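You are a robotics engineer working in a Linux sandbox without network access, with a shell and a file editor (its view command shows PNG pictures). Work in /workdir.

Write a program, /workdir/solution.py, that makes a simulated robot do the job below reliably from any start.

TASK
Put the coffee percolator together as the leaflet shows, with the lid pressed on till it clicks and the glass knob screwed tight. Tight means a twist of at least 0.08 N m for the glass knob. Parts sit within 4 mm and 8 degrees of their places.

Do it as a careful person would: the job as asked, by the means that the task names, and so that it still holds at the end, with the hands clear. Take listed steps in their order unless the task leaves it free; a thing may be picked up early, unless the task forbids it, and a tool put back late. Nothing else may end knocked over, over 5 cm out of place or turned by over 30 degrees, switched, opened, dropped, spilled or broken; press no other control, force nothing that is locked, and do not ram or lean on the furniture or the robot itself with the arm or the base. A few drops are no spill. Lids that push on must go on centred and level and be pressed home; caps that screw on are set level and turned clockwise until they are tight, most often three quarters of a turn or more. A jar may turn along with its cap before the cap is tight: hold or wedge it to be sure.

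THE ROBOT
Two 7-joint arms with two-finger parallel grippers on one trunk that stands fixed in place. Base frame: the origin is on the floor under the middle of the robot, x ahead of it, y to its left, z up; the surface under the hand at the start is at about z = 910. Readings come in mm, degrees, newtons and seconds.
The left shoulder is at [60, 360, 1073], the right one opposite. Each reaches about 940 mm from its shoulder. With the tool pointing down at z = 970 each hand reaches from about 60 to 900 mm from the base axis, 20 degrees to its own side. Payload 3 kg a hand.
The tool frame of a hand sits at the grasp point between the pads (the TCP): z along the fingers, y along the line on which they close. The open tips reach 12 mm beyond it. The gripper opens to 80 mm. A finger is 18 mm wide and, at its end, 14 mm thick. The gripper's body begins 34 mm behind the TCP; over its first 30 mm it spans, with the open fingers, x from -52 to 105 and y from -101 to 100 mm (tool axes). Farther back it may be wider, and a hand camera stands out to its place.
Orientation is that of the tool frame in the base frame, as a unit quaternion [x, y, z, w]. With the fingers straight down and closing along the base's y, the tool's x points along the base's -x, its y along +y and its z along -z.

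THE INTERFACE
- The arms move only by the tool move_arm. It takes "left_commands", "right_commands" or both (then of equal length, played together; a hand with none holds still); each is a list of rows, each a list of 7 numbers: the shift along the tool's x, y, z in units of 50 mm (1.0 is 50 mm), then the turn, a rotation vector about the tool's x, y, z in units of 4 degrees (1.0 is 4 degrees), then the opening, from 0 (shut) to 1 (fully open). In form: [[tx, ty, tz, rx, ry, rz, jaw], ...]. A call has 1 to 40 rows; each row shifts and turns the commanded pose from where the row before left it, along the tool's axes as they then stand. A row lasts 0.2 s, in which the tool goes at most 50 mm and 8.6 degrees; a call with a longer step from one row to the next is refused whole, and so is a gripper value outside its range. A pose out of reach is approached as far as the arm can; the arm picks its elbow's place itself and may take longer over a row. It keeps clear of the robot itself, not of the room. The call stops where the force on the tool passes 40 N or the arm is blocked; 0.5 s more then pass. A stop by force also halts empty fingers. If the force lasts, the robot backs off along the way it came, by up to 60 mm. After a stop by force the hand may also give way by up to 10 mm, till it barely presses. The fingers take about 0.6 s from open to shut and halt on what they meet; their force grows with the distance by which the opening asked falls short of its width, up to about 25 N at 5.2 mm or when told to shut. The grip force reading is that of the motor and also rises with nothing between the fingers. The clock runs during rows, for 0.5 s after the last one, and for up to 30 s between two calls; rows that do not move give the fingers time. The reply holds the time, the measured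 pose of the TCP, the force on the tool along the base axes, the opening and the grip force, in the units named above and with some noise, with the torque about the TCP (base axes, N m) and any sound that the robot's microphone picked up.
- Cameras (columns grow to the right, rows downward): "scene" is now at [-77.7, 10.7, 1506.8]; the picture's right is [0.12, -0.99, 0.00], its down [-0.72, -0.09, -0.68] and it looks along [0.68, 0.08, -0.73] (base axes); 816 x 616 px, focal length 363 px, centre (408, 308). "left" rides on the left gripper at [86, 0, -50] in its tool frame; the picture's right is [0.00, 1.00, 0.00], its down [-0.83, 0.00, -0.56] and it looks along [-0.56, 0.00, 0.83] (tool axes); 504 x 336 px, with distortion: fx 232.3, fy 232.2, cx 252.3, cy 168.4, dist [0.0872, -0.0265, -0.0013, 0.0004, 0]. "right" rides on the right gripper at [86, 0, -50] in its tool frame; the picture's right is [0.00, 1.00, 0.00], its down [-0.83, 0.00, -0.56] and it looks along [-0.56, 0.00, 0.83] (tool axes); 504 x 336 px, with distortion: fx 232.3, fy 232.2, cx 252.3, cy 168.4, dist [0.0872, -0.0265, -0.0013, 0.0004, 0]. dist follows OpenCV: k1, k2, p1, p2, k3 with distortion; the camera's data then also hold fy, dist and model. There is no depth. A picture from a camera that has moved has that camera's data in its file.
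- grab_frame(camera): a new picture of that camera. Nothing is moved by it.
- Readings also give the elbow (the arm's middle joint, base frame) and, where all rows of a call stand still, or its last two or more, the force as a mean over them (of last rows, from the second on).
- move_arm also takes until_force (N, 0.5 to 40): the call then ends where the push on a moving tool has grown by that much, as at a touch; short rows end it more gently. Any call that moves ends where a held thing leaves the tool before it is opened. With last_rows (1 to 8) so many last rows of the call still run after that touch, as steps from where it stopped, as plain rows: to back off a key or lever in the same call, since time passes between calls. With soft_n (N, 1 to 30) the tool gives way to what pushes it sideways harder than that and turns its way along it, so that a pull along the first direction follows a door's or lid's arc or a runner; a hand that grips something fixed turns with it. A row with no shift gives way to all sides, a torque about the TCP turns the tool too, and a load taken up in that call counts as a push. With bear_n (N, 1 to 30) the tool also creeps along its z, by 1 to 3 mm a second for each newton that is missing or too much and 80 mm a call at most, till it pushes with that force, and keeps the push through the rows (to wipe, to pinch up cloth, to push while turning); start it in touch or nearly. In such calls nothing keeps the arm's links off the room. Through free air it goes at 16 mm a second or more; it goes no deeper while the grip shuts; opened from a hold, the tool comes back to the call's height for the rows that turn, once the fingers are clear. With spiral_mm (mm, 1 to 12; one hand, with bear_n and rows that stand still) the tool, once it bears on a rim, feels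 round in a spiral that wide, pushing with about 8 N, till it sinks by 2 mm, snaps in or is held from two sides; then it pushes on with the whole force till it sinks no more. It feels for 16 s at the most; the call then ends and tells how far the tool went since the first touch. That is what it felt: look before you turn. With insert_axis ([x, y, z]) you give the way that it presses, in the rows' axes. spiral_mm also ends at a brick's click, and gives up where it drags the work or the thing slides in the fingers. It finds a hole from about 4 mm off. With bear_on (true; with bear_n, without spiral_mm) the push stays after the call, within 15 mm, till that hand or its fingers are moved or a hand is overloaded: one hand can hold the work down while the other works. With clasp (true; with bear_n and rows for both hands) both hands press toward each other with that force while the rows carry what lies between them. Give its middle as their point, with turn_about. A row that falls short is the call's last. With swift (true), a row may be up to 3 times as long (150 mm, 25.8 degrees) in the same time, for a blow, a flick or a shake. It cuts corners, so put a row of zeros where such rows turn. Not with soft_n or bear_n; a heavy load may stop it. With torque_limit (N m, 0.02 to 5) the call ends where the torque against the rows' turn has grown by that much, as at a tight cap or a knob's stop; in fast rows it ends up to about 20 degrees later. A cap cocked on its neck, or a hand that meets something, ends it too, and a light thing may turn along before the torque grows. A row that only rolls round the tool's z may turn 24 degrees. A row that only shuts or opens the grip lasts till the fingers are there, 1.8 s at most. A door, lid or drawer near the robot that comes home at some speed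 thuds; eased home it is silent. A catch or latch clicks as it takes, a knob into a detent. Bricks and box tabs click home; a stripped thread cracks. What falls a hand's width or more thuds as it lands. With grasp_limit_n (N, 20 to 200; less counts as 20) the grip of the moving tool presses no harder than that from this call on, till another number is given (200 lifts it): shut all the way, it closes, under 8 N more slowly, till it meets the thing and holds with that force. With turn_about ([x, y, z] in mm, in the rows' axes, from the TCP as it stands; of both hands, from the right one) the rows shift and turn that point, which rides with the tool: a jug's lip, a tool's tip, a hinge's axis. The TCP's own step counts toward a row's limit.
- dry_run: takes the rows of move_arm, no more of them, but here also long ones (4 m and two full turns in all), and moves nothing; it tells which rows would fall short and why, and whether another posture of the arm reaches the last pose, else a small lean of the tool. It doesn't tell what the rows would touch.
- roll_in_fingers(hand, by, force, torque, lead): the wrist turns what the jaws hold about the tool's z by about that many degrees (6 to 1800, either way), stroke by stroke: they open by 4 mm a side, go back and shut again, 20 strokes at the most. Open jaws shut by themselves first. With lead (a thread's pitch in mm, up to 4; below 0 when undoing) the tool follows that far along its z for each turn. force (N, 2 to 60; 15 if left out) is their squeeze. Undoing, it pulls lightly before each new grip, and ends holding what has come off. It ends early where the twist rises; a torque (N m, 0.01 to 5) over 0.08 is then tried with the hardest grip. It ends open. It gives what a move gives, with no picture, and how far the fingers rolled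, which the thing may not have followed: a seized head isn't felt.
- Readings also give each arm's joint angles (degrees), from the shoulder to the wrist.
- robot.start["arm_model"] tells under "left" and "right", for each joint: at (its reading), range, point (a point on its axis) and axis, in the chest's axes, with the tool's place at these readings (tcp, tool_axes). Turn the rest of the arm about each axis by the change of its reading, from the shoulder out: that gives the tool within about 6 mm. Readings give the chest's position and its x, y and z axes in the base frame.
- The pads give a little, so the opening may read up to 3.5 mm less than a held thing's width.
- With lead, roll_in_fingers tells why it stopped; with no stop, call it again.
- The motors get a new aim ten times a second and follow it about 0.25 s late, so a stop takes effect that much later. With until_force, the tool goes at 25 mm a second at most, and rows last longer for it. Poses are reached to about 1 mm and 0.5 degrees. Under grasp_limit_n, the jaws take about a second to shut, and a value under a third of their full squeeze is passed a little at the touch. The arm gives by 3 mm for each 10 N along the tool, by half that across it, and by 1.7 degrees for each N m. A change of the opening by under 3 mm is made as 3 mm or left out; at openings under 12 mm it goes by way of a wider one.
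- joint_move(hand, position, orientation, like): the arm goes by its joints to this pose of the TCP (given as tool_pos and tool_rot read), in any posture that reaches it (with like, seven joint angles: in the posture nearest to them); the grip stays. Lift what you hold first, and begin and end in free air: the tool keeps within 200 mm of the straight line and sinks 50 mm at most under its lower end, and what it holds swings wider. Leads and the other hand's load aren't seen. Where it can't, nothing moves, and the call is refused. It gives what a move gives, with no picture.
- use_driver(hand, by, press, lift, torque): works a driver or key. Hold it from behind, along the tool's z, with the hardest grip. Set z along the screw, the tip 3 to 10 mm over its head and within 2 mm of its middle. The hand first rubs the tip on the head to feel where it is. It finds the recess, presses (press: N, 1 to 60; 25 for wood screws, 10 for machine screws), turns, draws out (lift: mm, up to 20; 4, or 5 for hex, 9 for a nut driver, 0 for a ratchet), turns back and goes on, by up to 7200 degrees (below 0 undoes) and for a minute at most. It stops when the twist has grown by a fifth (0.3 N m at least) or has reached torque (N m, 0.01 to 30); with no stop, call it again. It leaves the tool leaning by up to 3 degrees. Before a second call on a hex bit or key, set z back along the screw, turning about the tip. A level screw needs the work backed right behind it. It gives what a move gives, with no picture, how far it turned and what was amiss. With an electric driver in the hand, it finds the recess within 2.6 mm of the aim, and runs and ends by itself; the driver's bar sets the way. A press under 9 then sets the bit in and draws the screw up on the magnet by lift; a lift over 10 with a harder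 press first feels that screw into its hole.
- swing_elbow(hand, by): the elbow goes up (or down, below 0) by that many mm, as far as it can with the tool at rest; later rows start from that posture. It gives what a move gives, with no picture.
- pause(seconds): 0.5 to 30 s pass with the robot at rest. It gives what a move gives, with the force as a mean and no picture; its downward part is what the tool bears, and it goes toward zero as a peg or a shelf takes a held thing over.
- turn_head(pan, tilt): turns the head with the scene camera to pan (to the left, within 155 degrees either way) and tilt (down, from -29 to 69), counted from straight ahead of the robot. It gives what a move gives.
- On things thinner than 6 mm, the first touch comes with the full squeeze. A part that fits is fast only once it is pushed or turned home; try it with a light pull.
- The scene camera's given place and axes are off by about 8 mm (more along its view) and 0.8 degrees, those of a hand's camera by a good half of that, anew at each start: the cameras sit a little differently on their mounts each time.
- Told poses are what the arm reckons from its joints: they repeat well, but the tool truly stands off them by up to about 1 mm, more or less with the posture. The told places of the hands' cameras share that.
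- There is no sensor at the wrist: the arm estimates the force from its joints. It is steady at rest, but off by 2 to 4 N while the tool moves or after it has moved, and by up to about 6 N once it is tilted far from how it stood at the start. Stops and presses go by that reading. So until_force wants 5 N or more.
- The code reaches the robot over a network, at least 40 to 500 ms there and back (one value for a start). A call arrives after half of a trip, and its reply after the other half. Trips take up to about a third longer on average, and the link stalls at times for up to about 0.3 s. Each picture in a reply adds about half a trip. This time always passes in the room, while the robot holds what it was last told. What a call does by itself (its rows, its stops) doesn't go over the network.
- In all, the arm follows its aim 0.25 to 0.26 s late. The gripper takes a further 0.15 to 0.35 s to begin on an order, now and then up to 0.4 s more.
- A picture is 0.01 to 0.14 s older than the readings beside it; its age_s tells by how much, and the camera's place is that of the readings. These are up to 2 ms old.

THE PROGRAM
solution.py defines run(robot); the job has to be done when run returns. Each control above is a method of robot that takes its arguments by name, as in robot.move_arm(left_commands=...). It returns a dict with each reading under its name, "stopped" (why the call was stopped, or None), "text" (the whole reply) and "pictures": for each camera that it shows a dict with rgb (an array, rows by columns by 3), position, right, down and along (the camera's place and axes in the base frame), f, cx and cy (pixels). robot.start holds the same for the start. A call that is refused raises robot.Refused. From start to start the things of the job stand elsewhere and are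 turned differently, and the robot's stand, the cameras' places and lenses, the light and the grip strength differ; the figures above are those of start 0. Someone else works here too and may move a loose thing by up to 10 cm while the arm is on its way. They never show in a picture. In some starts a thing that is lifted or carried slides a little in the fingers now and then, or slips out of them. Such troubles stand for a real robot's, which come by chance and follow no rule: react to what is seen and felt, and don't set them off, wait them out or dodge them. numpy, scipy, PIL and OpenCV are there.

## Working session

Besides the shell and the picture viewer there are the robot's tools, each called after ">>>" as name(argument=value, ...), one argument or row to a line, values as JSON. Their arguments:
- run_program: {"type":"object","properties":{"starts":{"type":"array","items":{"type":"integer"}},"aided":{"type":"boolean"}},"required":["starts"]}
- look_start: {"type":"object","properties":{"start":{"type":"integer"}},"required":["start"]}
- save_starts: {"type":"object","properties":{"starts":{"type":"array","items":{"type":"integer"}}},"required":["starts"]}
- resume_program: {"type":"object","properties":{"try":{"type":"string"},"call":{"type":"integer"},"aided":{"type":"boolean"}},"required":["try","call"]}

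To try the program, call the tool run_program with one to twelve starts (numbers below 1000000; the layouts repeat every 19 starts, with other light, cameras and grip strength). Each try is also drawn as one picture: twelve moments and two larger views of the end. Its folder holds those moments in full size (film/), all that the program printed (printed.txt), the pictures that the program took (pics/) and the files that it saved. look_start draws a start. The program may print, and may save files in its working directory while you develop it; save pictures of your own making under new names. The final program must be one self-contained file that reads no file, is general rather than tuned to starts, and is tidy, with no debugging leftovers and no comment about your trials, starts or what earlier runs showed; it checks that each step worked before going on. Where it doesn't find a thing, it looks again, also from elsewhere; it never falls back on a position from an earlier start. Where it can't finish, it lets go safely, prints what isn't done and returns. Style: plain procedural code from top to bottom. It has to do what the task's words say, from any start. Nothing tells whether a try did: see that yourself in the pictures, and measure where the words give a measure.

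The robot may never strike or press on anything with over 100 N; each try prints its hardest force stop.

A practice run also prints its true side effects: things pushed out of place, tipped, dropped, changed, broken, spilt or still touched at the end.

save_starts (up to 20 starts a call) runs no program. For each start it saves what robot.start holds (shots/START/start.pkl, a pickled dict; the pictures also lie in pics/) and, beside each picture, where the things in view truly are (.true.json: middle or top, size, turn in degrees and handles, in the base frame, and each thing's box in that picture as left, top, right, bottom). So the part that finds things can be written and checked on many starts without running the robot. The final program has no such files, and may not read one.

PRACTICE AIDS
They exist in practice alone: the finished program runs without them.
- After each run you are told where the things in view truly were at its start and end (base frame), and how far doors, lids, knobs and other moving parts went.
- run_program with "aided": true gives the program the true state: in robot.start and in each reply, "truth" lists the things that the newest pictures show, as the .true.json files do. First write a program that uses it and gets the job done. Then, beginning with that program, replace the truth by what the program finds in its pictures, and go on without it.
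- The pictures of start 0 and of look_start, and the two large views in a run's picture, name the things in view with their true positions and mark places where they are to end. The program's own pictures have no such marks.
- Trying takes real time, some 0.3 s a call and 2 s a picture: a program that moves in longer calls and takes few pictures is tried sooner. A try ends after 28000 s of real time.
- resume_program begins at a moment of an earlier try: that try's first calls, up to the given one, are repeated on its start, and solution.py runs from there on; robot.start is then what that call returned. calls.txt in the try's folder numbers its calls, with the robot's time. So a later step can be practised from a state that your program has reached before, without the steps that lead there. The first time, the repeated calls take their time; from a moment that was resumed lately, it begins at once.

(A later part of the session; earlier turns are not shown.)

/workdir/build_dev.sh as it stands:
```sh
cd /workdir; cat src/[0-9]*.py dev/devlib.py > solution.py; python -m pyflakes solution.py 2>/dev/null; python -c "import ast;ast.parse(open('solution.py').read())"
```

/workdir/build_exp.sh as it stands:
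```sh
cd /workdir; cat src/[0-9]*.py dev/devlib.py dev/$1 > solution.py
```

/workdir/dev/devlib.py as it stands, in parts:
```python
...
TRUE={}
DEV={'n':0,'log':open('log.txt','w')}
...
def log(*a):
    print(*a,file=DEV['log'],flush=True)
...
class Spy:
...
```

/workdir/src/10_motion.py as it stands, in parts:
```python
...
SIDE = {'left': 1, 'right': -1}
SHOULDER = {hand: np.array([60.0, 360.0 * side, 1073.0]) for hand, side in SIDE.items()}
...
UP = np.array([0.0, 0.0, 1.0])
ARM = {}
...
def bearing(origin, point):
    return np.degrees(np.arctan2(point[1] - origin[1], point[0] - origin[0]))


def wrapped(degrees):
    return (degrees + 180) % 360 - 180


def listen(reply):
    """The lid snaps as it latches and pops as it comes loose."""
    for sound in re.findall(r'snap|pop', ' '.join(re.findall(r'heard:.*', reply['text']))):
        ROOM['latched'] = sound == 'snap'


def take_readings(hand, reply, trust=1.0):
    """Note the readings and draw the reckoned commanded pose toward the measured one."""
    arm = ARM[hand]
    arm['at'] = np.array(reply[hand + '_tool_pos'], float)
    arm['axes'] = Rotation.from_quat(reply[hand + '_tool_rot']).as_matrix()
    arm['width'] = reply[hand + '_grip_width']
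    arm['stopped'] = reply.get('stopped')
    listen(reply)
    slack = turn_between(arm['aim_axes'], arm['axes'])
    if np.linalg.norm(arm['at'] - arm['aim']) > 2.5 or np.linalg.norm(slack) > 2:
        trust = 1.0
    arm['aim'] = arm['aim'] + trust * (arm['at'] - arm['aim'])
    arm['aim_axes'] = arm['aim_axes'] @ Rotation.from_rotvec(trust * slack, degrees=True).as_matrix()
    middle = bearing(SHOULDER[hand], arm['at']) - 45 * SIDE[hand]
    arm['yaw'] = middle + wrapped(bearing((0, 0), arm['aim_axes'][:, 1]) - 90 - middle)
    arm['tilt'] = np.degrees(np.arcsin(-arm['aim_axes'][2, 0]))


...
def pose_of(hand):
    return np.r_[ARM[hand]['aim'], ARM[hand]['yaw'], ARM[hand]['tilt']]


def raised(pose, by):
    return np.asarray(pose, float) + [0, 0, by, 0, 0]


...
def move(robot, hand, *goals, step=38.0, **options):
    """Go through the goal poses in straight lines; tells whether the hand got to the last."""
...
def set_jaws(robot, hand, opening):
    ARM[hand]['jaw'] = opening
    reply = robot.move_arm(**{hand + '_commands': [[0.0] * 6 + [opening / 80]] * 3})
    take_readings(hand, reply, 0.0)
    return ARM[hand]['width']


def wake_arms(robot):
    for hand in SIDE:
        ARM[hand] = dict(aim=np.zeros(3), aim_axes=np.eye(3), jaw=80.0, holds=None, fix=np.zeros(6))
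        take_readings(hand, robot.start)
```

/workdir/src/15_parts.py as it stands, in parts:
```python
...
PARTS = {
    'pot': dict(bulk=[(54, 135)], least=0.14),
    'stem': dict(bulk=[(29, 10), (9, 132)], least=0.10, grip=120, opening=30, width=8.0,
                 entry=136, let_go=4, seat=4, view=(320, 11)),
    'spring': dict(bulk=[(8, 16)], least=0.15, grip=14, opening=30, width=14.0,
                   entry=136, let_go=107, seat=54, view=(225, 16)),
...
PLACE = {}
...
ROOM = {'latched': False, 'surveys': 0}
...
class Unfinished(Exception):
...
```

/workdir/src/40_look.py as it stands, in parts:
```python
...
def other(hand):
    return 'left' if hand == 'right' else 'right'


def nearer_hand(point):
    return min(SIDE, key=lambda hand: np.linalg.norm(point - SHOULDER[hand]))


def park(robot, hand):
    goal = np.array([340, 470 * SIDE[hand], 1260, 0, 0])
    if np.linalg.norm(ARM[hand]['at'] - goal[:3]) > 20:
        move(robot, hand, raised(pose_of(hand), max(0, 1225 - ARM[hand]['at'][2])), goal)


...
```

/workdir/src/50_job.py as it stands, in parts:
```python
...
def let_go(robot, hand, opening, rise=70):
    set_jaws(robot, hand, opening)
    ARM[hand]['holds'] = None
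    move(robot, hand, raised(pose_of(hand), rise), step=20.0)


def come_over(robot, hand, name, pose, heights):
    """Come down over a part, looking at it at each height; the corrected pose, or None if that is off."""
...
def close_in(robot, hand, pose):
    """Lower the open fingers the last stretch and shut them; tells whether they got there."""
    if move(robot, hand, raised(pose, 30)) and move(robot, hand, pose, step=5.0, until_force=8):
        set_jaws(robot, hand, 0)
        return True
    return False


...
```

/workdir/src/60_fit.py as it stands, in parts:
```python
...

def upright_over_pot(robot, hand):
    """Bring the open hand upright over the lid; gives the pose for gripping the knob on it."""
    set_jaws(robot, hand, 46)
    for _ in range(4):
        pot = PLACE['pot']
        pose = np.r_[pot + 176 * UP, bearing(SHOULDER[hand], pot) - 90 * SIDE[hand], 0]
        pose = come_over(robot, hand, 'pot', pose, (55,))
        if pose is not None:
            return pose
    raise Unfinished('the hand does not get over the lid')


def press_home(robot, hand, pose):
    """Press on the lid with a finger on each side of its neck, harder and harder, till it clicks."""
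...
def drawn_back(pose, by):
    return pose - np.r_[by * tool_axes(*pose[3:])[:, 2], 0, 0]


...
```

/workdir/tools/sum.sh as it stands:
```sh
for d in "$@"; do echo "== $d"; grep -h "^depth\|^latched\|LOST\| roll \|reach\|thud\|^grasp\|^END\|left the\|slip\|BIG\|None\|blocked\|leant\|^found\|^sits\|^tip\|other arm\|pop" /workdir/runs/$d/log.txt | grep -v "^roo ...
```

```bash
cd /workdir && grep -v "truth" runs/014_start20/log.txt | sed -n '/^17[4-9] /p;/^180 /p' | cut -c1-150; cat > dev/x4.py <<'EOF'
def run(robot):
    robot=Spy(robot); wake_arms(robot); ROOM['latched']=True
    h=min(SIDE,key=lambda k:-ARM[k]['width']); o=other(h); ARM[h]['jaw']=50; ARM[o]['jaw']=0
    y0=ARM[h]['yaw']
    def see(): listen(robot.grab_frame(camera=h))
    def force(): return np.array(robot.pause(seconds=0.5)[o+'_contact_force'])
    def ready(yaw):
        set_jaws(robot,h,44); see()
        p=np.r_[TRUE['lid'][:2],1086,yaw,0]
        if not ROOM['latched']: press_home(robot,h,p)
        move(robot,h,p); return p
    def back():
        p=ready(y0-30); set_jaws(robot,h,0); move(robot,h,p+[0,0,-1,60,0]); see()
    def stroke(down):
        p=ready(y0+60); set_jaws(robot,h,0); f=force()
        move(robot,h,p+[0,0,-down,0,0],p+[0,0,-down,-120,0]); return '%.1f,z%.0f'%(np.linalg.norm((force()-f)[:2]),ARM[h]['at'][2]-1086)
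    def roll():
        ready(y0); r=robot.roll_in_fingers(hand=h,by=360,torque=0.14,lead=4); take_readings(h,r); return '/'.join(re.findall(r'(?:rolled|strokes): (\d+)',r['text']))
    conds={'plain':lambda:stroke(0),'down2':lambda:stroke(2),'roll':roll}
    res={k:[] for k in conds}
    for rep in range(7):
        for k,f in conds.items():
            back(); a=TRUE['lid'][4]-TRUE['pot'][4]; b=TRUE['knob'][4]-TRUE['lid'][4]; was=ROOM['latched']; out=f(); see()
            res[k].append('%s%s(%s,%d,%d)'%('' if was else '?','ok' if ROOM['latched'] else 'POP',out,wrapped(TRUE['lid'][4]-TRUE['pot'][4]-a),wrapped(TRUE['knob'][4]-TRUE['lid'][4]-b)))
    for k in res: print(k,' '.join(res[k]))
EOF
sh build_exp.sh x4.py
```

```text
174 move l [646.7, 43.1, 1087.9] y-118 t-0.1 r0.1 F [-0.2, -0.4, 1.0] Tz 0.1 w 54.3 t 344.9 {'until_force': 8} 
175 move l [646.8, 43.0, 1088.0] y-118 t-0.1 r0.1 F [0.3, -0.3, 1.4] Tz 0.1 w 32.9 t 346.6  
176 move r [598.1, -40.0, 1013.4] y59 t50.0 r0.1 F [0.5, -1.2, -0.6] Tz 0.24 w 0.0 t 348.3  
177 move r [610.0, -20.5, 994.8] y59 t50.0 r0.1 F [0.3, -0.1, 0.0] Tz 0.21 w 0.0 t 350.4 {'until_force': 8} 
178 roll l [646.3, 44.3, 1084.7] y-119 t0.0 r0.5 F [-0.1, -1.5, 0.3] Tz -0.02 w 51.1 t 379.6 {'hand': 'left', 'by': 360, 'torque': 0.14, 'lead': 3} ['
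179 shot 179_l rolled
180 roll l [645.6, 44.3, 1084.2] y-199 t-0.2 r0.3 F [0.0, -1.4, 0.7] Tz -0.08 w 33.1 t 394.4 {'hand': 'left', 'by': 360, 'torque': 0.14, 'lead': 3} ['
```

>>> resume_program(
  try="014_start20",
  call=178,
  aided=true,
)

```text
start 20: the program ran to its end; ended at 925 s after 303 calls; force stops 0; side effects: none; picture: runs/023_start20/film.png
truly, at the start (base frame, mm): percolator pot middle [650.0, 43.0, 977.0], turned -17.0 degrees; pump stem middle [721.0, 225.0, 976.0], turned -26.0 degrees; basket spring middle [612.0, 194.0, 918.0], turned 174.0 degrees; coffee basket middle [589.0, 293.0, 933.0], turned 40.0 degrees; spreader plate middle [693.0, -185.0, 918.0], turned -123.0 degrees; percolator lid middle [620.0, -354.0, 925.0], turned -175.0 degrees; glass knob middle [573.0, -150.0, 925.0], turned 159.0 degrees; probe thermometer middle [790.0, -175.0, 920.0], turned -90.0 degrees; orange half middle [815.0, -350.0, 928.0], turned -90.0 degrees; thermometer button middle [790.0, -86.0, 933.0], slid to -0.0 (shut 0.0, open 4.0); sunday lid of the morning pill organizer middle [795.0, 278.0, 936.0], turned to -0.0 degrees (shut 0.0, open 110.0); monday lid of the morning pill organizer middle [795.0, 242.0, 936.0], turned to -0.0 degrees (shut 0.0, open 110.0); tuesday lid of the morning pill organizer middle [795.0, 206.0, 936.0], turned to -0.0 degrees (shut 0.0, open 110.0); wednesday lid of the morning pill organizer middle [795.0, 170.0, 936.0], turned to -0.0 degrees (shut 0.0, open 110.0); thursday lid of the morning pill organizer middle [795.0, 134.0, 936.0], turned to -0.0 degrees (shut 0.0, open 110.0); morning pill organizer middle [800.0, 170.0, 922.0], turned -90.0 degrees
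truly, at the end (base frame, mm): percolator pot middle [681.0, 48.0, 977.0], turned -124.0 degrees; percolator lid middle [682.0, 50.0, 1054.0], turned 98.0 degrees; glass knob middle [682.0, 50.0, 1077.0], turned 51.0 degrees; saturday lid of the morning pill organizer middle [795.0, 62.0, 936.0], turned to -0.0 degrees (shut 0.0, open 110.0); friday lid of the morning pill organizer middle [795.0, 98.0, 936.0], turned to -0.0 degrees (shut 0.0, open 110.0); thursday lid of the morning pill organizer middle [795.0, 134.0, 936.0], turned to -0.0 degrees (shut 0.0, open 110.0); wednesday lid of the morning pill organizer middle [795.0, 170.0, 936.0], turned to -0.0 degrees (shut 0.0, open 110.0); morning pill organizer middle [800.0, 170.0, 922.0], turned -90.0 degrees; tuesday lid of the morning pill organizer middle [795.0, 206.0, 936.0], turned to -0.0 degrees (shut 0.0, open 110.0); monday lid of the morning pill organizer middle [795.0, 242.0, 936.0], turned to -0.0 degrees (shut 0.0, open 110.0); sunday lid of the morning pill organizer middle [795.0, 278.0, 936.0], turned to -0.0 degrees (shut 0.0, open 110.0); milk pitcher middle [966.0, -2.0, 980.0], turned -140.0 degrees; mug middle [961.0, 194.0, 958.0], turned -120.0 degrees; orange half middle [815.0, -350.0, 928.0], turned -90.0 degrees; teaspoon middle [800.0, 451.0, 914.0], turned -80.0 degrees
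truly, parts that move: thermometer button slides from 0 (shut) to 4 (open) mm: -0 at the start, -0 to -0 on the way, -0 at the end; sunday lid of the morning pill organizer turns from 0 (shut) to 110 (open) degrees: -0 at the start, -0 to -0 on the way, -0 at the end; monday lid of the morning pill organizer turns from 0 (shut) to 110 (open) degrees: -0 at the start, -0 to -0 on the way, -0 at the end; tuesday lid of the morning pill organizer turns from 0 (shut) to 110 (open) degrees: -0 at the start, -0 to -0 on the way, -0 at the end; wednesday lid of the morning pill organizer turns from 0 (shut) to 110 (open) degrees: -0 at the start, -0 to -0 on the way, -0 at the end; thursday lid of the morning pill organizer turns from 0 (shut) to 110 (open) degrees: -0 at the start, -0 to -0 on the way, -0 at the end; friday lid of the morning pill organizer turns from 0 (shut) to 110 (open) degrees: -0 at the start, -0 to -0 on the way, -0 at the end; saturday lid of the morning pill organizer turns from 0 (shut) to 110 (open) degrees: -0 at the start, -0 to -0 on the way, -0 at the end
plain ok(0.2,z-0,-1,-19) POP(0.8,z1,-46,0) ok(1.1,z0,-58,0) POP(2.2,z1,-58,0) ok(0.4,z0,-48,0) ok(3.5,z1,-15,0) ok(2.5,z1,-23,0)
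down2 ok(2.7,z-1,-25,-80) POP(2.1,z-1,-45,0) ok(1.2,z-1,-24,0) ok(1.9,z-0,-53,1) ok(5.3,z-1,-22,-1) ok(0.9,z-1,-21,-1) ok(6.2,z-0,-20,-1)
roll POP(60/3,-1,-1) POP(60/3,2,0) ok(42/2,1,0) POP(60/1,0,0) ok(60/3,-1,0) ok(67/3,-2,0) ok(61/3,-1,0)
```

```bash
cd /workdir && cat > dev/x4.py <<'EOF'
def run(robot):
    robot=Spy(robot); wake_arms(robot); ROOM['latched']=True
    h=min(SIDE,key=lambda k:-ARM[k]['width']); o=other(h); ARM[h]['jaw']=50; ARM[o]['jaw']=0
    y0=ARM[h]['yaw']; w0=pose_of(o); 
    def see(): listen(robot.grab_frame(camera=h))
    see(); c0=np.array(TRUE['lid'][:2])
    def force(): return np.array(robot.pause(seconds=0.5)[o+'_contact_force'])
    def ready(yaw):
        set_jaws(robot,h,44); see()
        p=np.r_[TRUE['lid'][:2],1087,yaw,0]
        if not ROOM['latched']: press_home(robot,h,p)
        move(robot,h,p); return p
    def turn(by,bear):
        r=robot.move_arm(**{h+'_commands':[[0]*7]*3+[[0,0,0,0,0,np.sign(by)*1.5,0]]*int(abs(by)/6)+[[0]*7]*2},bear_n=bear); take_readings(h,r); return r[h+'_contact_force'][2]
    def back(bear=0):
        p=ready(y0-30); set_jaws(robot,h,0)
        if bear: turn(-60,bear)
        else: move(robot,h,np.r_[c0,1086,y0+30,0])
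        see()
    def stroke(bear):
        p=ready(y0+60); set_jaws(robot,h,0); f=force()
        fz=turn(120,bear); return '%.1f,z%.0f,F%.0f'%(np.linalg.norm((force()-f)[:2]),ARM[h]['at'][2]-1087,fz)
    conds={'bear6':lambda:stroke(6),'bear12':lambda:stroke(12)}
    res={k:[] for k in conds}
    def trial(k,f,bear=0):
        back(bear); a=TRUE['lid'][4]-TRUE['pot'][4]; b=TRUE['knob'][4]-TRUE['lid'][4]; was=ROOM['latched']; out=f(); see()
        res.setdefault(k,[]).append('%s%s(%s,%d,%d>%d)'%('' if was else '?','ok' if ROOM['latched'] else 'POP',out,wrapped(TRUE['lid'][4]-TRUE['pot'][4]-a),wrapped(b),wrapped(TRUE['knob'][4]-TRUE['lid'][4])))
    for rep in range(8):
        for k,f in conds.items(): trial(k,f)
    move(robot,o,drawn_back(w0,110))
    for rep in range(3):
        for b in (16,10): trial('free%d'%b,lambda:stroke(b),18)
    for k in res: print(k,' '.join(res[k]))
EOF
sh build_exp.sh x4.py
```

```text
(no output)
```

>>> resume_program(
  try="014_start20",
  call=178,
  aided=true,
)

```text
start 20: the program ran to its end; ended at 955 s after 340 calls; force stops 0; side effects: perc knob is still touched; picture: runs/024_start20/film.png
truly, at the start (base frame, mm): percolator pot middle [650.0, 43.0, 977.0], turned -17.0 degrees; pump stem middle [721.0, 225.0, 976.0], turned -26.0 degrees; basket spring middle [612.0, 194.0, 918.0], turned 174.0 degrees; coffee basket middle [589.0, 293.0, 933.0], turned 40.0 degrees; spreader plate middle [693.0, -185.0, 918.0], turned -123.0 degrees; percolator lid middle [620.0, -354.0, 925.0], turned -175.0 degrees; glass knob middle [573.0, -150.0, 925.0], turned 159.0 degrees; probe thermometer middle [790.0, -175.0, 920.0], turned -90.0 degrees; orange half middle [815.0, -350.0, 928.0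], turned -90.0 degrees; thermometer button middle [790.0, -86.0, 933.0], slid to -0.0 (shut 0.0, open 4.0); sunday lid of the morning pill organizer middle [795.0, 278.0, 936.0], turned to -0.0 degrees (shut 0.0, open 110.0); monday lid of the morning pill organizer middle [795.0, 242.0, 936.0], turned to -0.0 degrees (shut 0.0, open 110.0); tuesday lid of the morning pill organizer middle [795.0, 206.0, 936.0], turned to -0.0 degrees (shut 0.0, open 110.0); wednesday lid of the morning pill organizer middle [795.0, 170.0, 936.0], turned to -0.0 degrees (shut 0.0, open 110.0); thursday lid of the morning pill organizer middle [795.0, 134.0, 936.0], turned to -0.0 degrees (shut 0.0, open 110.0); morning pill organizer middle [800.0, 170.0, 922.0], turned -90.0 degrees
truly, at the end (base frame, mm): percolator pot middle [645.0, 43.0, 977.0], turned -116.0 degrees; percolator lid middle [646.0, 45.0, 1053.0], turned 143.0 degrees; glass knob middle [646.0, 45.0, 1077.0], turned 96.0 degrees; saturday lid of the morning pill organizer middle [795.0, 62.0, 936.0], turned to -0.0 degrees (shut 0.0, open 110.0); friday lid of the morning pill organizer middle [795.0, 98.0, 936.0], turned to -0.0 degrees (shut 0.0, open 110.0); thursday lid of the morning pill organizer middle [795.0, 134.0, 936.0], turned to -0.0 degrees (shut 0.0, open 110.0); wednesday lid of the morning pill organizer middle [795.0, 170.0, 936.0], turned to -0.0 degrees (shut 0.0, open 110.0); thermometer button middle [790.0, -86.0, 933.0], slid to -0.0 (shut 0.0, open 4.0); morning pill organizer middle [800.0, 170.0, 922.0], turned -90.0 degrees; tuesday lid of the morning pill organizer middle [795.0, 206.0, 936.0], turned to -0.0 degrees (shut 0.0, open 110.0); probe thermometer middle [790.0, -175.0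, 920.0], turned -90.0 degrees; monday lid of the morning pill organizer middle [795.0, 242.0, 936.0], turned to -0.0 degrees (shut 0.0, open 110.0); sunday lid of the morning pill organizer middle [795.0, 278.0, 936.0], turned to -0.0 degrees (shut 0.0, open 110.0); milk pitcher middle [966.0, -2.0, 980.0], turned -140.0 degrees; mug middle [961.0, 194.0, 958.0], turned -120.0 degrees; cream pitcher middle [956.0, -172.0, 960.0], turned -140.0 degrees
truly, parts that move: thermometer button slides from 0 (shut) to 4 (open) mm: -0 at the start, -0 to -0 on the way, -0 at the end; sunday lid of the morning pill organizer turns from 0 (shut) to 110 (open) degrees: -0 at the start, -0 to -0 on the way, -0 at the end; monday lid of the morning pill organizer turns from 0 (shut) to 110 (open) degrees: -0 at the start, -0 to -0 on the way, -0 at the end; tuesday lid of the morning pill organizer turns from 0 (shut) to 110 (open) degrees: -0 at the start, -0 to -0 on the way, -0 at the end; wednesday lid of the morning pill organizer turns from 0 (shut) to 110 (open) degrees: -0 at the start, -0 to -0 on the way, -0 at the end; thursday lid of the morning pill organizer turns from 0 (shut) to 110 (open) degrees: -0 at the start, -0 to -0 on the way, -0 at the end; saturday lid of the morning pill organizer turns from 0 (shut) to 110 (open) degrees: -0 at the start, -0 to -0 on the way, -0 at the end; friday lid of the morning pill organizer turns from 0 (shut) to 110 (open) degrees: -0 at the start, -0 to -0 on the way, -0 at the end
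bear6 ok(0.1,z-0,F6,0,-9>-47) ok(3.7,z0,F8,-50,-48>-47) POP(0.5,z-0,F8,-35,-47>-47) POP(3.7,z-0,F6,-59,-47>-47) POP(2.0,z2,F6,-52,-47>-47) POP(2.1,z0,F6,-61,-47>-47) POP(3.4,z0,F6,-39,-47>-47) ok(2.9,z-1,F5,-17,-47>-47)
bear12 ok(6.0,z-1,F12,-17,-48>-48) ?ok(4.0,z-4,F12,-45,-47>-47) ?ok(6.2,z-3,F12,-23,-47>-47) ok(2.7,z-3,F11,-21,-47>-47) ok(4.5,z-3,F11,-23,-47>-48) ok(2.8,z-3,F13,-24,-47>-47) ok(5.5,z-3,F12,-16,-47>-47) ok(6.5,z-3,F12,-12,-47>-47)
free16 ok(1.0,z-12,F17,0,-47>-47) ok(1.1,z-12,F14,0,-39>-47) ok(0.4,z-13,F16,0,62>-47)
free10 ok(0.7,z-12,F11,0,-46>-47) ok(1.9,z-10,F10,0,9>2) ok(1.0,z-11,F11,0,-35>-47)
```

```bash
cd /workdir; grep -n "heard" runs/024_start20/log.txt | sed 's/F \[.*\] Tz//; s/stopped in row.*//' | cut -c1-130 | awk '{printf "%s | ", $0; if (NR%1==0) print ""}' | sed 's/move l \[[^]]*\]//; s/t-\?[0-9.]* r-\?[0-9.]*//' | head -40; tail -75 runs/024_start20/log.txt | grep -v "pause\|stem\|spring\|basket\|plate" | sed 's/truth [0-9]*_l//' | cut -c1-135 | head -48
```

```text
82:48  y-89   0.0 w 32.7 t 459.3  ['heard: pop'] | 
93:54  y-58   -0.06 w 43.8 t 467.5 {'until_force': 6} ['heard: snap', " | 
125:73  y-178   0.02 w 32.6 t 502.2 {'bear_n': 6} ['heard: pop'] | 
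138:80  y-149   0.13 w 43.6 t 512.2 {'until_force': 6} ['heard: snap', " | 
143:84  y-89   -0.11 w 32.6 t 519.4  ['heard: pop'] | 
155:90  y-59   -0.04 w 43.6 t 527.9 {'until_force': 6} ['heard: snap', " | 
187:109  y-178   -0.05 w 32.6 t 562.4 {'bear_n': 6} ['heard: pop'] | 
199:116  y-148   0.04 w 43.6 t 572.4 {'until_force': 6} ['heard: snap', " | 
240:141  y-178   0.03 w 32.5 t 616.5 {'bear_n': 6} ['heard: pop'] | 
251:148  y-149   0.01 w 44.4 t 626.4 {'until_force': 6} ['heard: snap', " | 
294:173  y-179   0.0 w 32.6 t 670.0 {'bear_n': 6} ['heard: pop'] | 
304:180  y-149   -0.07 w 43.6 t 679.9 {'until_force': 6} ['heard: snap', " | 
347:205  y-178   0.13 w 32.5 t 724.2 {'bear_n': 6} ['heard: pop'] | 
359:214  y-149   0.0 w 43.6 t 738.8 {'bear_n': 22} ['heard: snap'] | 
293 move l [648.9, 46.2, 1075.9] y-58 t-0.6 r-0.7 F [0.4, -1.5, 0.4] Tz -0.06 w 43.7 t 872.2  
294 move l [649.3, 46.5, 1075.7] y-58 t-0.6 r-0.8 F [1.5, -1.1, 0.2] Tz -0.05 w 33.9 t 873.9  
295 paus r [566.7, -93.3, 1065.6] y59 t50.0 r0.1 F [0.9, -0.3, 0.0] Tz 0.17 w 0.0 t 875.1 {'seconds': 0.5} 
296 move l [649.2, 45.7, 1075.3] y-177 t-0.0 r-0.3 F [-1.1, -1.2, 14.5] Tz 0.16 w 33.9 t 880.8 {'bear_n': 16} 
297 paus r [566.4, -93.3, 1065.8] y59 t50.0 r-0.0 F [0.1, 0.5, -1.7] Tz 0.04 w 0.0 t 882.0 {'seconds': 0.5} 
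298 shot 298_l trial 
    pot [649.0, 48.0, 977.0, 0, 64.0] [910.0, 1045.0]
    lid [648.0, 46.0, 1053.0, 0, -37.0] [1038.0, 1069.0]
    knob [648.0, 46.0, 1077.0, 0, -84.0] [1061.0, 1092.0]
299 move l [649.1, 45.6, 1075.3] y-177 t-0.0 r-0.5 F [0.2, -1.8, -0.1] Tz -0.05 w 43.9 t 884.2  
300 shot 300_l ready 
    lid [648.0, 46.0, 1054.0, 0, -37.0] [1038.0, 1069.0]
301 move l [648.3, 47.0, 1077.4] y-149 t0.8 r-0.2 F [-0.6, -1.9, 0.7] Tz -0.13 w 43.9 t 886.3  
302 move l [648.5, 46.8, 1077.7] y-149 t0.7 r-0.3 F [-0.2, -2.6, 1.2] Tz -0.16 w 33.5 t 888.0  
303 move l [648.4, 46.1, 1078.1] y-90 t0.2 r-0.0 F [0.2, -2.7, 17.2] Tz -0.1 w 33.5 t 891.7 {'bear_n': 18} 
304 shot 304_l back 
    pot [649.0, 47.0, 977.0, 0, 67.0] [910.0, 1045.0]
    lid [648.0, 45.0, 1053.0, 0, -34.0] [1038.0, 1069.0]
    knob [648.0, 45.0, 1077.0, 0, -25.0] [1062.0, 1093.0]
305 move l [648.5, 46.1, 1078.1] y-90 t0.2 r-0.1 F [-0.5, -1.2, 1.1] Tz -0.06 w 44.5 t 894.1  
306 shot 306_l ready 
    pot [649.0, 48.0, 977.0, 0, 67.0] [910.0, 1045.0]
    lid [648.0, 45.0, 1054.0, 0, -34.0] [1038.0, 1069.0]
307 move l [647.8, 45.8, 1076.9] y-58 t-0.5 r-0.5 F [-0.5, -1.5, 0.6] Tz -0.02 w 44.5 t 896.3  
308 move l [647.8, 45.7, 1076.9] y-58 t-0.5 r-0.5 F [-1.2, -2.3, 0.3] Tz 0.01 w 33.3 t 898.0  
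309 paus r [566.7, -93.3, 1065.6] y59 t50.0 r0.1 F [1.0, -0.2, -0.9] Tz 0.13 w 0.0 t 899.2 {'seconds': 0.5} 
310 move l [647.8, 45.0, 1076.6] y-178 t0.1 r-0.2 F [0.2, -1.4, 9.8] Tz 0.11 w 33.3 t 904.9 {'bear_n': 10} 
311 paus r [566.5, -93.4, 1065.7] y59 t50.0 r0.1 F [0.0, -1.8, -0.7] Tz 0.17 w 0.0 t 906.1 {'seconds': 0.5} 
312 shot 312_l trial 
    pot [649.0, 44.0, 977.0, 0, -45.0] [910.0, 1045.0]
    lid [647.0, 45.0, 1053.0, 0, -146.0] [1038.0, 1069.0]
    knob [647.0, 45.0, 1077.0, 0, -144.0] [1062.0, 1093.0]
313 move l [647.8, 45.0, 1076.6] y-178 t0.1 r-0.2 F [0.3, -1.2, 0.3] Tz -0.03 w 44.3 t 908.3  
314 shot 314_l ready 
    lid [647.0, 45.0, 1054.0, 0, -146.0] [1038.0, 1069.0]
315 move l [646.8, 45.7, 1081.6] y-149 t0.7 r-0.2 F [0.1, -1.0, 1.0] Tz -0.14 w 44.3 t 910.4  
316 move l [646.8, 45.5, 1081.6] y-149 t0.7 r-0.2 F [-0.3, -1.1, 1.2] Tz -0.17 w 32.8 t 912.1  
317 move l [647.0, 45.4, 1082.3] y-89 t0.4 r-0.2 F [-3.3, 0.6, 18.0] Tz -0.11 w 32.8 t 915.9 {'bear_n': 18} 
318 shot 318_l back 
    lid [647.0, 45.0, 1053.0, 0, -146.0] [1038.0, 1069.0]
    knob [647.0, 45.0, 1078.0, 0, -84.0] [1062.0, 1093.0]
319 move l [647.7, 45.6, 1082.2] y-89 t0.4 r-0.2 F [-0.3, -0.8, 1.2] Tz -0.09 w 43.8 t 918.1  
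320 shot 320_l ready 
    lid [647.0, 45.0, 1054.0, 0, -146.0] [1038.0, 1069.0]
321 move l [646.9, 45.3, 1075.7] y-58 t-0.4 r-0.1 F [-0.2, -3.1, 0.9] Tz -0.11 w 43.8 t 920.3  
322 move l [646.9, 45.3, 1075.6] y-58 t-0.4 r-0.1 F [0.3, -2.2, 0.7] Tz -0.08 w 33.9 t 922.0  
323 paus r [566.7, -93.3, 1065.6] y59 t50.0 r0.1 F [0.6, -1.1, -1.0] Tz 0.24 w 0.0 t 923.1 {'seconds': 0.5} 
324 move l [647.1, 44.2, 1074.3] y-178 t-0.3 r0.0 F [0.1, -1.7, 16.2] Tz 0.31 w 33.9 t 928.8 {'bear_n': 16} 
```

```bash
cd /workdir && cat > dev/x5.py <<'EOF'
def run(robot):
    robot=Spy(robot); wake_arms(robot); ROOM['latched']=True
    h=min(SIDE,key=lambda k:-ARM[k]['width']); o=other(h); ARM[h]['jaw']=50; ARM[o]['jaw']=0
    y0=ARM[h]['yaw']
    def see(): listen(robot.grab_frame(camera=h))
    see(); c0=np.array(TRUE['lid'][:2]); set_jaws(robot,h,46)
    def stroke(sweep,press):
        p=np.r_[c0,1087,y0+sweep/2,0]
        if not ROOM['latched']: press_home(robot,h,p)
        a=np.array([TRUE['knob'][4]-TRUE['lid'][4],TRUE['lid'][4]-TRUE['pot'][4],TRUE['pot'][4]])
        move(robot,h,raised(p,10)); move(robot,h,p); set_jaws(robot,h,0)
        r=robot.move_arm(**{h+'_commands':[[0]*7]*4+[[0,0,0,0,0,np.sign(sweep)*1.5,0]]*int(abs(sweep)/6)+[[0]*7]*4},bear_n=press); take_readings(h,r)
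        z=ARM[h]['at'][2]-1087
        ARM[h]['jaw']=46; f=robot.move_arm(**{h+'_commands':[[0]*6+[46/80]]*4}); take_readings(h,f); see()
        b=np.array([TRUE['knob'][4]-TRUE['lid'][4],TRUE['lid'][4]-TRUE['pot'][4],TRUE['pot'][4]])
        return '%d@%d:T%.2f(%d,%d,%d)z%.0f%s'%(sweep,press,r[h+'_wrist_torque'][2]-f[h+'_wrist_torque'][2],*wrapped(b-a),z,'' if ROOM['latched'] else 'POP')
    print(*[stroke(s,18) for s in (132,132,132,48,30)])
    print(*[stroke(-24,f) for f in (3,7,12,26)], stroke(-132,26))
    for press in (18,24,14):
        print(*[stroke(s,press) for s in (48,48,132,30)], stroke(-24,7), stroke(-132,28))
EOF
sh build_exp.sh x5.py
```

```text
(no output)
```

>>> resume_program(
  try="014_start20",
  call=175,
  aided=true,
)

```text
start 20: the program ran to its end; ended at 705 s after 170 calls; force stops 0; side effects: none; picture: runs/025_start20/film.png
truly, at the start (base frame, mm): percolator pot middle [650.0, 43.0, 977.0], turned -17.0 degrees; pump stem middle [721.0, 225.0, 976.0], turned -26.0 degrees; basket spring middle [612.0, 194.0, 918.0], turned 174.0 degrees; coffee basket middle [589.0, 293.0, 933.0], turned 40.0 degrees; spreader plate middle [693.0, -185.0, 918.0], turned -123.0 degrees; percolator lid middle [620.0, -354.0, 925.0], turned -175.0 degrees; glass knob middle [573.0, -150.0, 925.0], turned 159.0 degrees; probe thermometer middle [790.0, -175.0, 920.0], turned -90.0 degrees; orange half middle [815.0, -350.0, 928.0], turned -90.0 degrees; thermometer button middle [790.0, -86.0, 933.0], slid to -0.0 (shut 0.0, open 4.0); sunday lid of the morning pill organizer middle [795.0, 278.0, 936.0], turned to -0.0 degrees (shut 0.0, open 110.0); monday lid of the morning pill organizer middle [795.0,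 242.0, 936.0], turned to -0.0 degrees (shut 0.0, open 110.0); tuesday lid of the morning pill organizer middle [795.0, 206.0, 936.0], turned to -0.0 degrees (shut 0.0, open 110.0); wednesday lid of the morning pill organizer middle [795.0, 170.0, 936.0], turned to -0.0 degrees (shut 0.0, open 110.0); thursday lid of the morning pill organizer middle [795.0, 134.0, 936.0], turned to -0.0 degrees (shut 0.0, open 110.0); morning pill organizer middle [800.0, 170.0, 922.0], turned -90.0 degrees
truly, at the end (base frame, mm): percolator pot middle [650.0, 44.0, 977.0], turned 22.0 degrees; percolator lid middle [648.0, 43.0, 1054.0], turned -13.0 degrees; glass knob middle [648.0, 43.0, 1078.0], turned 79.0 degrees; saturday lid of the morning pill organizer middle [795.0, 62.0, 936.0], turned to -0.0 degrees (shut 0.0, open 110.0); friday lid of the morning pill organizer middle [795.0, 98.0, 936.0], turned to -0.0 degrees (shut 0.0, open 110.0); thursday lid of the morning pill organizer middle [795.0, 134.0, 936.0], turned to -0.0 degrees (shut 0.0, open 110.0); wednesday lid of the morning pill organizer middle [795.0, 170.0, 936.0], turned to -0.0 degrees (shut 0.0, open 110.0); thermometer button middle [790.0, -86.0, 933.0], slid to -0.0 (shut 0.0, open 4.0); morning pill organizer middle [800.0, 170.0, 922.0], turned -90.0 degrees; tuesday lid of the morning pill organizer middle [795.0, 206.0, 936.0], turned to -0.0 degrees (shut 0.0, open 110.0); probe thermometer middle [790.0, -175.0, 920.0], turned -90.0 degrees; pink tablet middle [870.0, 100.0, 913.0], turned -50.0 degrees; monday lid of the morning pill organizer middle [795.0, 242.0, 936.0], turned to -0.0 degrees (shut 0.0, open 110.0); sunday lid of the morning pill organizer middle [795.0, 278.0, 936.0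], turned to -0.0 degrees (shut 0.0, open 110.0); milk pitcher middle [966.0, -2.0, 980.0], turned -140.0 degrees; mug middle [961.0, 194.0, 958.0], turned -120.0 degrees
truly, parts that move: thermometer button slides from 0 (shut) to 4 (open) mm: -0 at the start, -0 to -0 on the way, -0 at the end; sunday lid of the morning pill organizer turns from 0 (shut) to 110 (open) degrees: -0 at the start, -0 to -0 on the way, -0 at the end; monday lid of the morning pill organizer turns from 0 (shut) to 110 (open) degrees: -0 at the start, -0 to -0 on the way, -0 at the end; tuesday lid of the morning pill organizer turns from 0 (shut) to 110 (open) degrees: -0 at the start, -0 to -0 on the way, -0 at the end; wednesday lid of the morning pill organizer turns from 0 (shut) to 110 (open) degrees: -0 at the start, -0 to -0 on the way, -0 at the end; thursday lid of the morning pill organizer turns from 0 (shut) to 110 (open) degrees: -0 at the start, -0 to -0 on the way, -0 at the end; friday lid of the morning pill organizer turns from 0 (shut) to 110 (open) degrees: -0 at the start, -0 to -0 on the way, -0 at the end; saturday lid of the morning pill organizer turns from 0 (shut) to 110 (open) degrees: -0 at the start, -0 to -0 on the way, -0 at the end
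132@18:T0.02(-131,0,0)z-2 132@18:T0.02(-132,-1,0)z-3 132@18:T0.29(-96,0,-33)z-1 48@18:T0.33(0,1,-46)z-1 30@18:T0.23(0,-1,-29)z-0
-24@3:T-0.08(0,0,24)z-0 -24@7:T-0.09(1,0,23)z-0 -24@12:T0.00(23,0,0)z-0 -24@26:T-0.02(24,0,0)z-0 -132@26:T-0.03(133,0,0)z1
48@18:T0.04(-48,0,0)z-2 48@18:T0.03(-48,0,0)z-2 132@18:T0.17(-85,0,-47)z-2 30@18:T0.21(0,0,-29)z-0 -24@7:T-0.07(2,0,22)z0 -132@28:T-0.04(132,0,0)z1
48@24:T0.01(-48,0,0)z-1 48@24:T0.02(-48,0,0)z-1 132@24:T0.31(-38,1,-93)z-0 30@24:T0.21(-1,0,-29)z-1 -24@7:T-0.07(2,-1,23)z0 -132@28:T0.03(132,0,0)z0
48@14:T0.05(-47,0,0)z-1 48@14:T-0.03(-48,0,-1)z0 132@14:T0.16(-38,0,-93)z-1 30@14:T0.16(0,0,-29)z0 -24@7:T-0.16(7,0,16)z-0 -132@28:T-0.03(132,0,0)z1
```

```bash
cd /workdir && python - <<'EOF'
import re
s=open('src/60_fit.py').read()
a=s.index("def upright_over_pot"); b=s.index("def run(robot)")
new='''def upright_over_pot(robot, turn):
    """Bring an open hand upright over the lid; gives the hand and its pose for gripping the knob."""
    for _ in range(5):
        pot = PLACE['pot']
        hand = nearer_hand(pot)
        park(robot, other(hand))
        set_jaws(robot, hand, 44)
        pose = np.r_[pot + 178 * UP, bearing(SHOULDER[hand], pot) - 60 * SIDE[hand] + turn, 0]
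        pose = come_over(robot, hand, 'pot', pose, (55,))
        if pose is not None:
            return hand, pose
    raise Unfinished('the hand does not get over the lid')


def close_lid(robot):
    """Press on the lid with a finger on each side of its neck, harder and harder, till it clicks."""
    for turn in (0, -70, 45):
        hand, pose = upright_over_pot(robot, turn)
        move(robot, hand, pose, step=10.0)
        move(robot, hand, raised(pose, -30), step=2.0, until_force=6)
        for force in (12, 22, 30):
            if not ROOM['latched']:
                take_readings(hand, robot.move_arm(**{hand + '_commands': [[0.0] * 6 + [44 / 80]] * 8}, bear_n=force))
        move(robot, hand, raised(pose, 50), step=15.0)
        log('latched', ROOM['latched'])  #DEV
        if ROOM['latched']:
            return
    raise Unfinished('the lid did not click home')


def turn_knob(robot, sweep, press):
    """One clockwise stroke, pressing down so that the lid stays on and the counter holds the pot back.

    Gives the twist at the stroke's end, or None if the fingers did not get hold of the knob."""
    hand, pose = upright_over_pot(robot, sweep / 2)
    arm, twist = ARM[hand], None
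    if close_in(robot, hand, pose) and abs(arm['width'] - PARTS['knob']['width']) < 3:
        rest, roll = [[0.0] * 7] * 4, [[0.0] * 5 + [1.5 * np.sign(sweep).item(), 0.0]] * (abs(sweep) // 6)
        take_readings(hand, robot.move_arm(**{hand + '_commands': rest + roll + rest}, bear_n=press))
        loaded = arm['twist']
        set_jaws(robot, hand, 44)
        twist = loaded - arm['twist']
    let_go(robot, hand, 44, 60)
    log('twist', sweep, press, twist)  #DEV
    return twist


def screw_knob(robot):
    """Turn the knob till two strokes in a row end with a twist well over what counts as tight."""
    turned = firm = 0
    for _ in range(16):
        sweep = 132 if turned < 360 and not firm else 36
        twist = turn_knob(robot, sweep, 22 if turned < 480 else 30)
        if twist is None:
            continue
        turned, firm = turned + sweep, (firm + 1) * (twist > 0.12)
        if not ROOM['latched']:
            close_lid(robot)
            turn_knob(robot, -72, 30)
            firm = 0
        elif firm == 2 and turned > 250:
            return
        elif firm == 2:
            turn_knob(robot, -turned - 24, 30)
            turned = firm = 0
    raise Unfinished('the knob is not tight')


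'''
s=s[:a]+new+s[b:]
open('src/60_fit.py','w').write(s)
s=open('src/10_motion.py').read()
s=s.replace("    arm['stopped'] = reply.get('stopped')\n","    arm['twist'] = reply[hand + '_wrist_torque'][2]\n    arm['stopped'] = reply.get('stopped')\n")
open('src/10_motion.py','w').write(s)
EOF
sed -i 's/\^latched\\|/^latched\\|^twist\\|/' tools/sum.sh; cat tools/sum.sh | head -2; sh build_dev.sh
```

```text
for d in "$@"; do echo "== $d"; grep -h "^depth\|^latched\|^twist\|LOST\| roll \|reach\|thud\|^grasp\|^END\|left the\|slip\|BIG\|None\|blocked\|leant\|^found\|^sits\|^tip\|other arm\|pop" /workdir/runs/$d/log.txt | grep -v "^room.*None" | sed 's/F \[.*\] Tz//; s/{.hand.*lead.: 3}//; s/np.float64//g; s/\.0\b//g' | cut -c1-${W:-170}; done
```

>>> run_program(
  starts=[103],
  aided=true,
)

```text
start 103: the program ran to its end; ended at 348 s after 148 calls; force stops 0; side effects: none; picture: runs/026_start103/film.png
truly, at the start (base frame, mm): percolator pot middle [754.0, 47.0, 977.0], turned 6.0 degrees; pump stem middle [658.0, 221.0, 976.0], turned 76.0 degrees; basket spring middle [732.0, 154.0, 918.0], turned -173.0 degrees; coffee basket middle [778.0, 229.0, 933.0], turned -81.0 degrees; spreader plate middle [779.0, -101.0, 918.0], turned 15.0 degrees; percolator lid middle [767.0, -266.0, 925.0], turned 62.0 degrees; glass knob middle [658.0, -243.0, 925.0], turned 78.0 degrees
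truly, at the end (base frame, mm): percolator pot middle [662.0, 22.0, 977.0], turned 6.0 degrees; pump stem middle [761.0, 174.0, 926.0], turned 64.0 degrees; basket spring middle [732.0, 154.0, 918.0], turned -173.0 degrees; coffee basket middle [778.0, 229.0, 933.0], turned -81.0 degrees; spreader plate middle [779.0, -101.0, 918.0], turned 15.0 degrees; percolator lid middle [767.0, -266.0, 925.0], turned 62.0 degrees; glass knob middle [658.0, -243.0, 925.0], turned 78.0 degrees
truly, parts that move: wednesday lid of the morning pill organizer turns from 0 (shut) to 110 (open) degrees: -0 at the start, -0 to -0 on the way, -0 at the end; tuesday lid of the morning pill organizer turns from 0 (shut) to 110 (open) degrees: -0 at the start, -0 to -0 on the way, -0 at the end; thursday lid of the morning pill organizer turns from 0 (shut) to 110 (open) degrees: -0 at the start, -0 to -0 on the way, -0 at the end; monday lid of the morning pill organizer turns from 0 (shut) to 110 (open) degrees: -0 at the start, -0 to -0 on the way, -0 at the end; friday lid of the morning pill organizer turns from 0 (shut) to 110 (open) degrees: -0 at the start, -0 to -0 on the way, -0 at the end; sunday lid of the morning pill organizer turns from 0 (shut) to 110 (open) degrees: -0 at the start, -0 to -0 on the way, -0 at the end; saturday lid of the morning pill organizer turns from 0 (shut) to 110 (open) degrees: -0 at the start, -0 to -0 on the way, -0 at the end; mixer switch turns from -12 (shut) to 12 (open) degrees: -12 at the start, -12 to -12 on the way, -12 at the end
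Not done: the stem is nowhere to be seen standing on the counter
```

```bash
cd /workdir; grep -v "truth.*\(leaflet\|spring\|basket\|plate\|lid\|knob\)" runs/026_start103/log.txt | sed -n '/^found/,$p' | sed 's/ Tz [-0-9.]*//; s/\.0\b//g' | cut -c1-190 | head -62
```

```text
found 6 {'pot': ([752, 46], 0.89), 'lid': ([767, -266], 0.81), 'basket': ([779, 229], 0.74), 'plate': ([779, -101], 0.76), 'stem': ([658, 220], 0.74), 'knob': ([659, -244], 0.83), 'spring': 
room 442 72 [661.    5.  909.5]
35 move l [339.7, 470.1, 1259.7] y0 t-0.2 r-0.2 F [-1.3, 0.3, -0.3] w 24.1 t 96.7  
36 move l [705, 67, 1194.7] y66 t0 r0 F [-0.6, -0.2, -0.3] w 24.1 t 101.1  
37 shot 037_l come_over pot 
spot pot 0.74 [751.9  45.4 909.5] err 0.1 -1.4
38 move l [706.9, 65.9, 1104.7] y66 t0 r0 F [-1.2, -0.2, 1.1] w 24.1 t 103.1  
39 shot 039_l come_over pot 
   truth 039_l pot [780, 98, 977, 0, 7] [910, 1045]
spot pot 0.31 [778.1  97.2 909.5] err 0.4 -0.5
40 move l [706.8, 65.8, 1104.8] y66 t0 r0 F [-1.3, -0.2, 1.2] w 79.7 t 105.1  
41 move l [712.2, 120.9, 1220.4] y-158 t0.1 r-0 F [-1.9, -0.4, -0.1] w 79.7 t 113.7  
42 move l [714.6, 127.6, 1220.5] y-190 t0.1 r-0.1 F [-1.8, -0.3, 0.5] w 79.7 t 115.7  
43 shot 043_l find_handle 
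   truth 043_l pot [785, 107, 977, 0, 6] [910, 1045]
44 move l [699, 88.3, 1219.7] y50 t0.2 r-0.2 F [-1.6, 0.2, 0.8] w 79.7 t 124.4  
45 shot 045_l find_handle 
46 move l [721.4, 149.6, 1220] y-70 t-0.1 r-0.1 F [-0.8, -0.9, -1] w 79.7 t 129.5  
47 shot 047_l find_handle 
handle 12
room 476 77 [661.   20.  909.5]
48 move l [721.3, 149.6, 1220.1] y-70 t-0.1 r-0.1 F [-0.7, -1, -0.9] w 24.5 t 132.5  
49 move l [725.1, 116.5, 1194.5] y70 t-0.1 r-0.1 F [-1.3, -0.3, 0.2] w 24.5 t 138.2  
50 shot 050_l come_over pot 
spot pot 0.44 [782.8 105.6 909.5] err -0 -1.1
51 move l [735.8, 122.2, 1104.6] y70 t-0.1 r-0.2 F [-1, 1, -0.1] w 24.5 t 140.2  
52 shot 052_l come_over pot 
spot pot 0.68 [783.  105.9 909.5] err 0.2 -0.9
53 move l [737.3, 122.6, 1074.5] y70 t-0.1 r-0.1 F [-0.1, -1.1, 0.2] w 24.5 t 141.5  
54 move l [736.9, 122.5, 1044.6] y70 t-0.1 r-0.1 F [-0.6, -0.4, 1.5] w 24.5 t 143.4 {'until_force': 8} 
55 move l [736.5, 122.6, 1044.7] y70 t-0.1 r0.5 F [-0.6, -0.5, 1.8] w 4.4 t 145  
56 move l [613.8, 37.4, 1045.7] y69 t0.1 r0.2 F [0.9, 0, -3.3] w 4.4 t 149.2  
57 move l [613.9, 37.4, 1045.8] y69 t0.1 r0.2 F [0.9, 0.3, -0.4] w 24.5 t 150.8  
58 move l [614.4, 37, 1155.9] y69 t0.1 r0.2 F [-1.2, -0.2, -1.4] w 24.5 t 152.8  
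59 shot 059_l move_pot 
   truth 059_l pot [662, 22, 977, 0, 6] [910, 1045]
spot pot 0.76 [660.3  20.1 909.5] err 0.6 -1.7
60 move l [614.5, 36.9, 1155.8] y69 t0.1 r0.2 F [-1.2, -0.1, -1.6] w 79.6 t 155  
61 move l [665.7, 22.3, 1220.4] y-168 t0.2 r-0.1 F [0.5, 0.1, 0.5] w 79.6 t 163.6  
62 move l [667.4, 23.7, 1219.7] y-200 t-0 r0.1 F [-1.6, 0.2, 1.4] w 79.6 t 165.6  
63 shot 063_l find_handle 
64 move l [629.2, -6.6, 1220.1] y41 t0.3 r-0.2 F [-0.1, 0.3, 0.6] w 79.6 t 174.3  
65 shot 065_l find_handle 
66 move l [652.2, 61, 1219.9] y-79 t0.3 r0.1 F [-1.3, -0.3, 0.5] w 79.6 t 179.4  
67 shot 067_l find_handle 
handle 6
room 56 -64 None
grasp stem 6 left [ 657.5  220.  1029.5  -58.2    0. ] True
68 move l [652.1, 60.9, 1220] y-79 t0.3 r0.1 F [-1.2, -0.3, 0.5] w 29.8 t 182.2  
69 move l [657.1, 219.9, 1179.6] y-58 t-0.2 r0.3 F [-0.7, 0.7, -0.1] w 29.8 t 184.6  
70 shot 070_l come_over stem 
spot stem 0.41 [658.9 219.  909.5] err 0.9 -2
71 move l [658.8, 219.1, 1083.7] y-58 t0.2 r-0.1 F [-1.1, -0.9, -0.5] w 29.8 t 186.6  
72 shot 072_l come_over stem 
spot stem 0.43 [658.8 219.6 909.5] err 0.8 -1.4
73 move l [658.3, 219.4, 1059.9] y-58 t0.2 r-0.1 F [-1, -0.2, 0.3] w 29.8 t 187.8  
74 move l [658.4, 219.1, 1029.4] y-58 t0.2 r-0.1 F [-1.3, -0.1, 1.3] w 29.8 t 189.9 {'until_force': 8} 
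75 move l [658.5, 219.3, 1029.6] y-58 t-0.2 r0 F [-1, 0, 1] w 8 t 191.5  
76 move l [658.5, 219.5, 1054.7] y-58 t-0.2 r0 F [-1.2, 0, 0.1] w 8 t 192.9  
77 move l [658.1, 219.2, 1223.2] y-58 t-0.1 r0.1 F [-2, -0.4, 0.2] w 0 t 194.5  ['heard: thud', 'stopped in row 5 (left hand): the held thing left the tool; the commanded pose is now the mea
78 shot 078_l put_in stem 
   truth 078_l stem [761, 174, 926, 101, 64] [881, 972]
```

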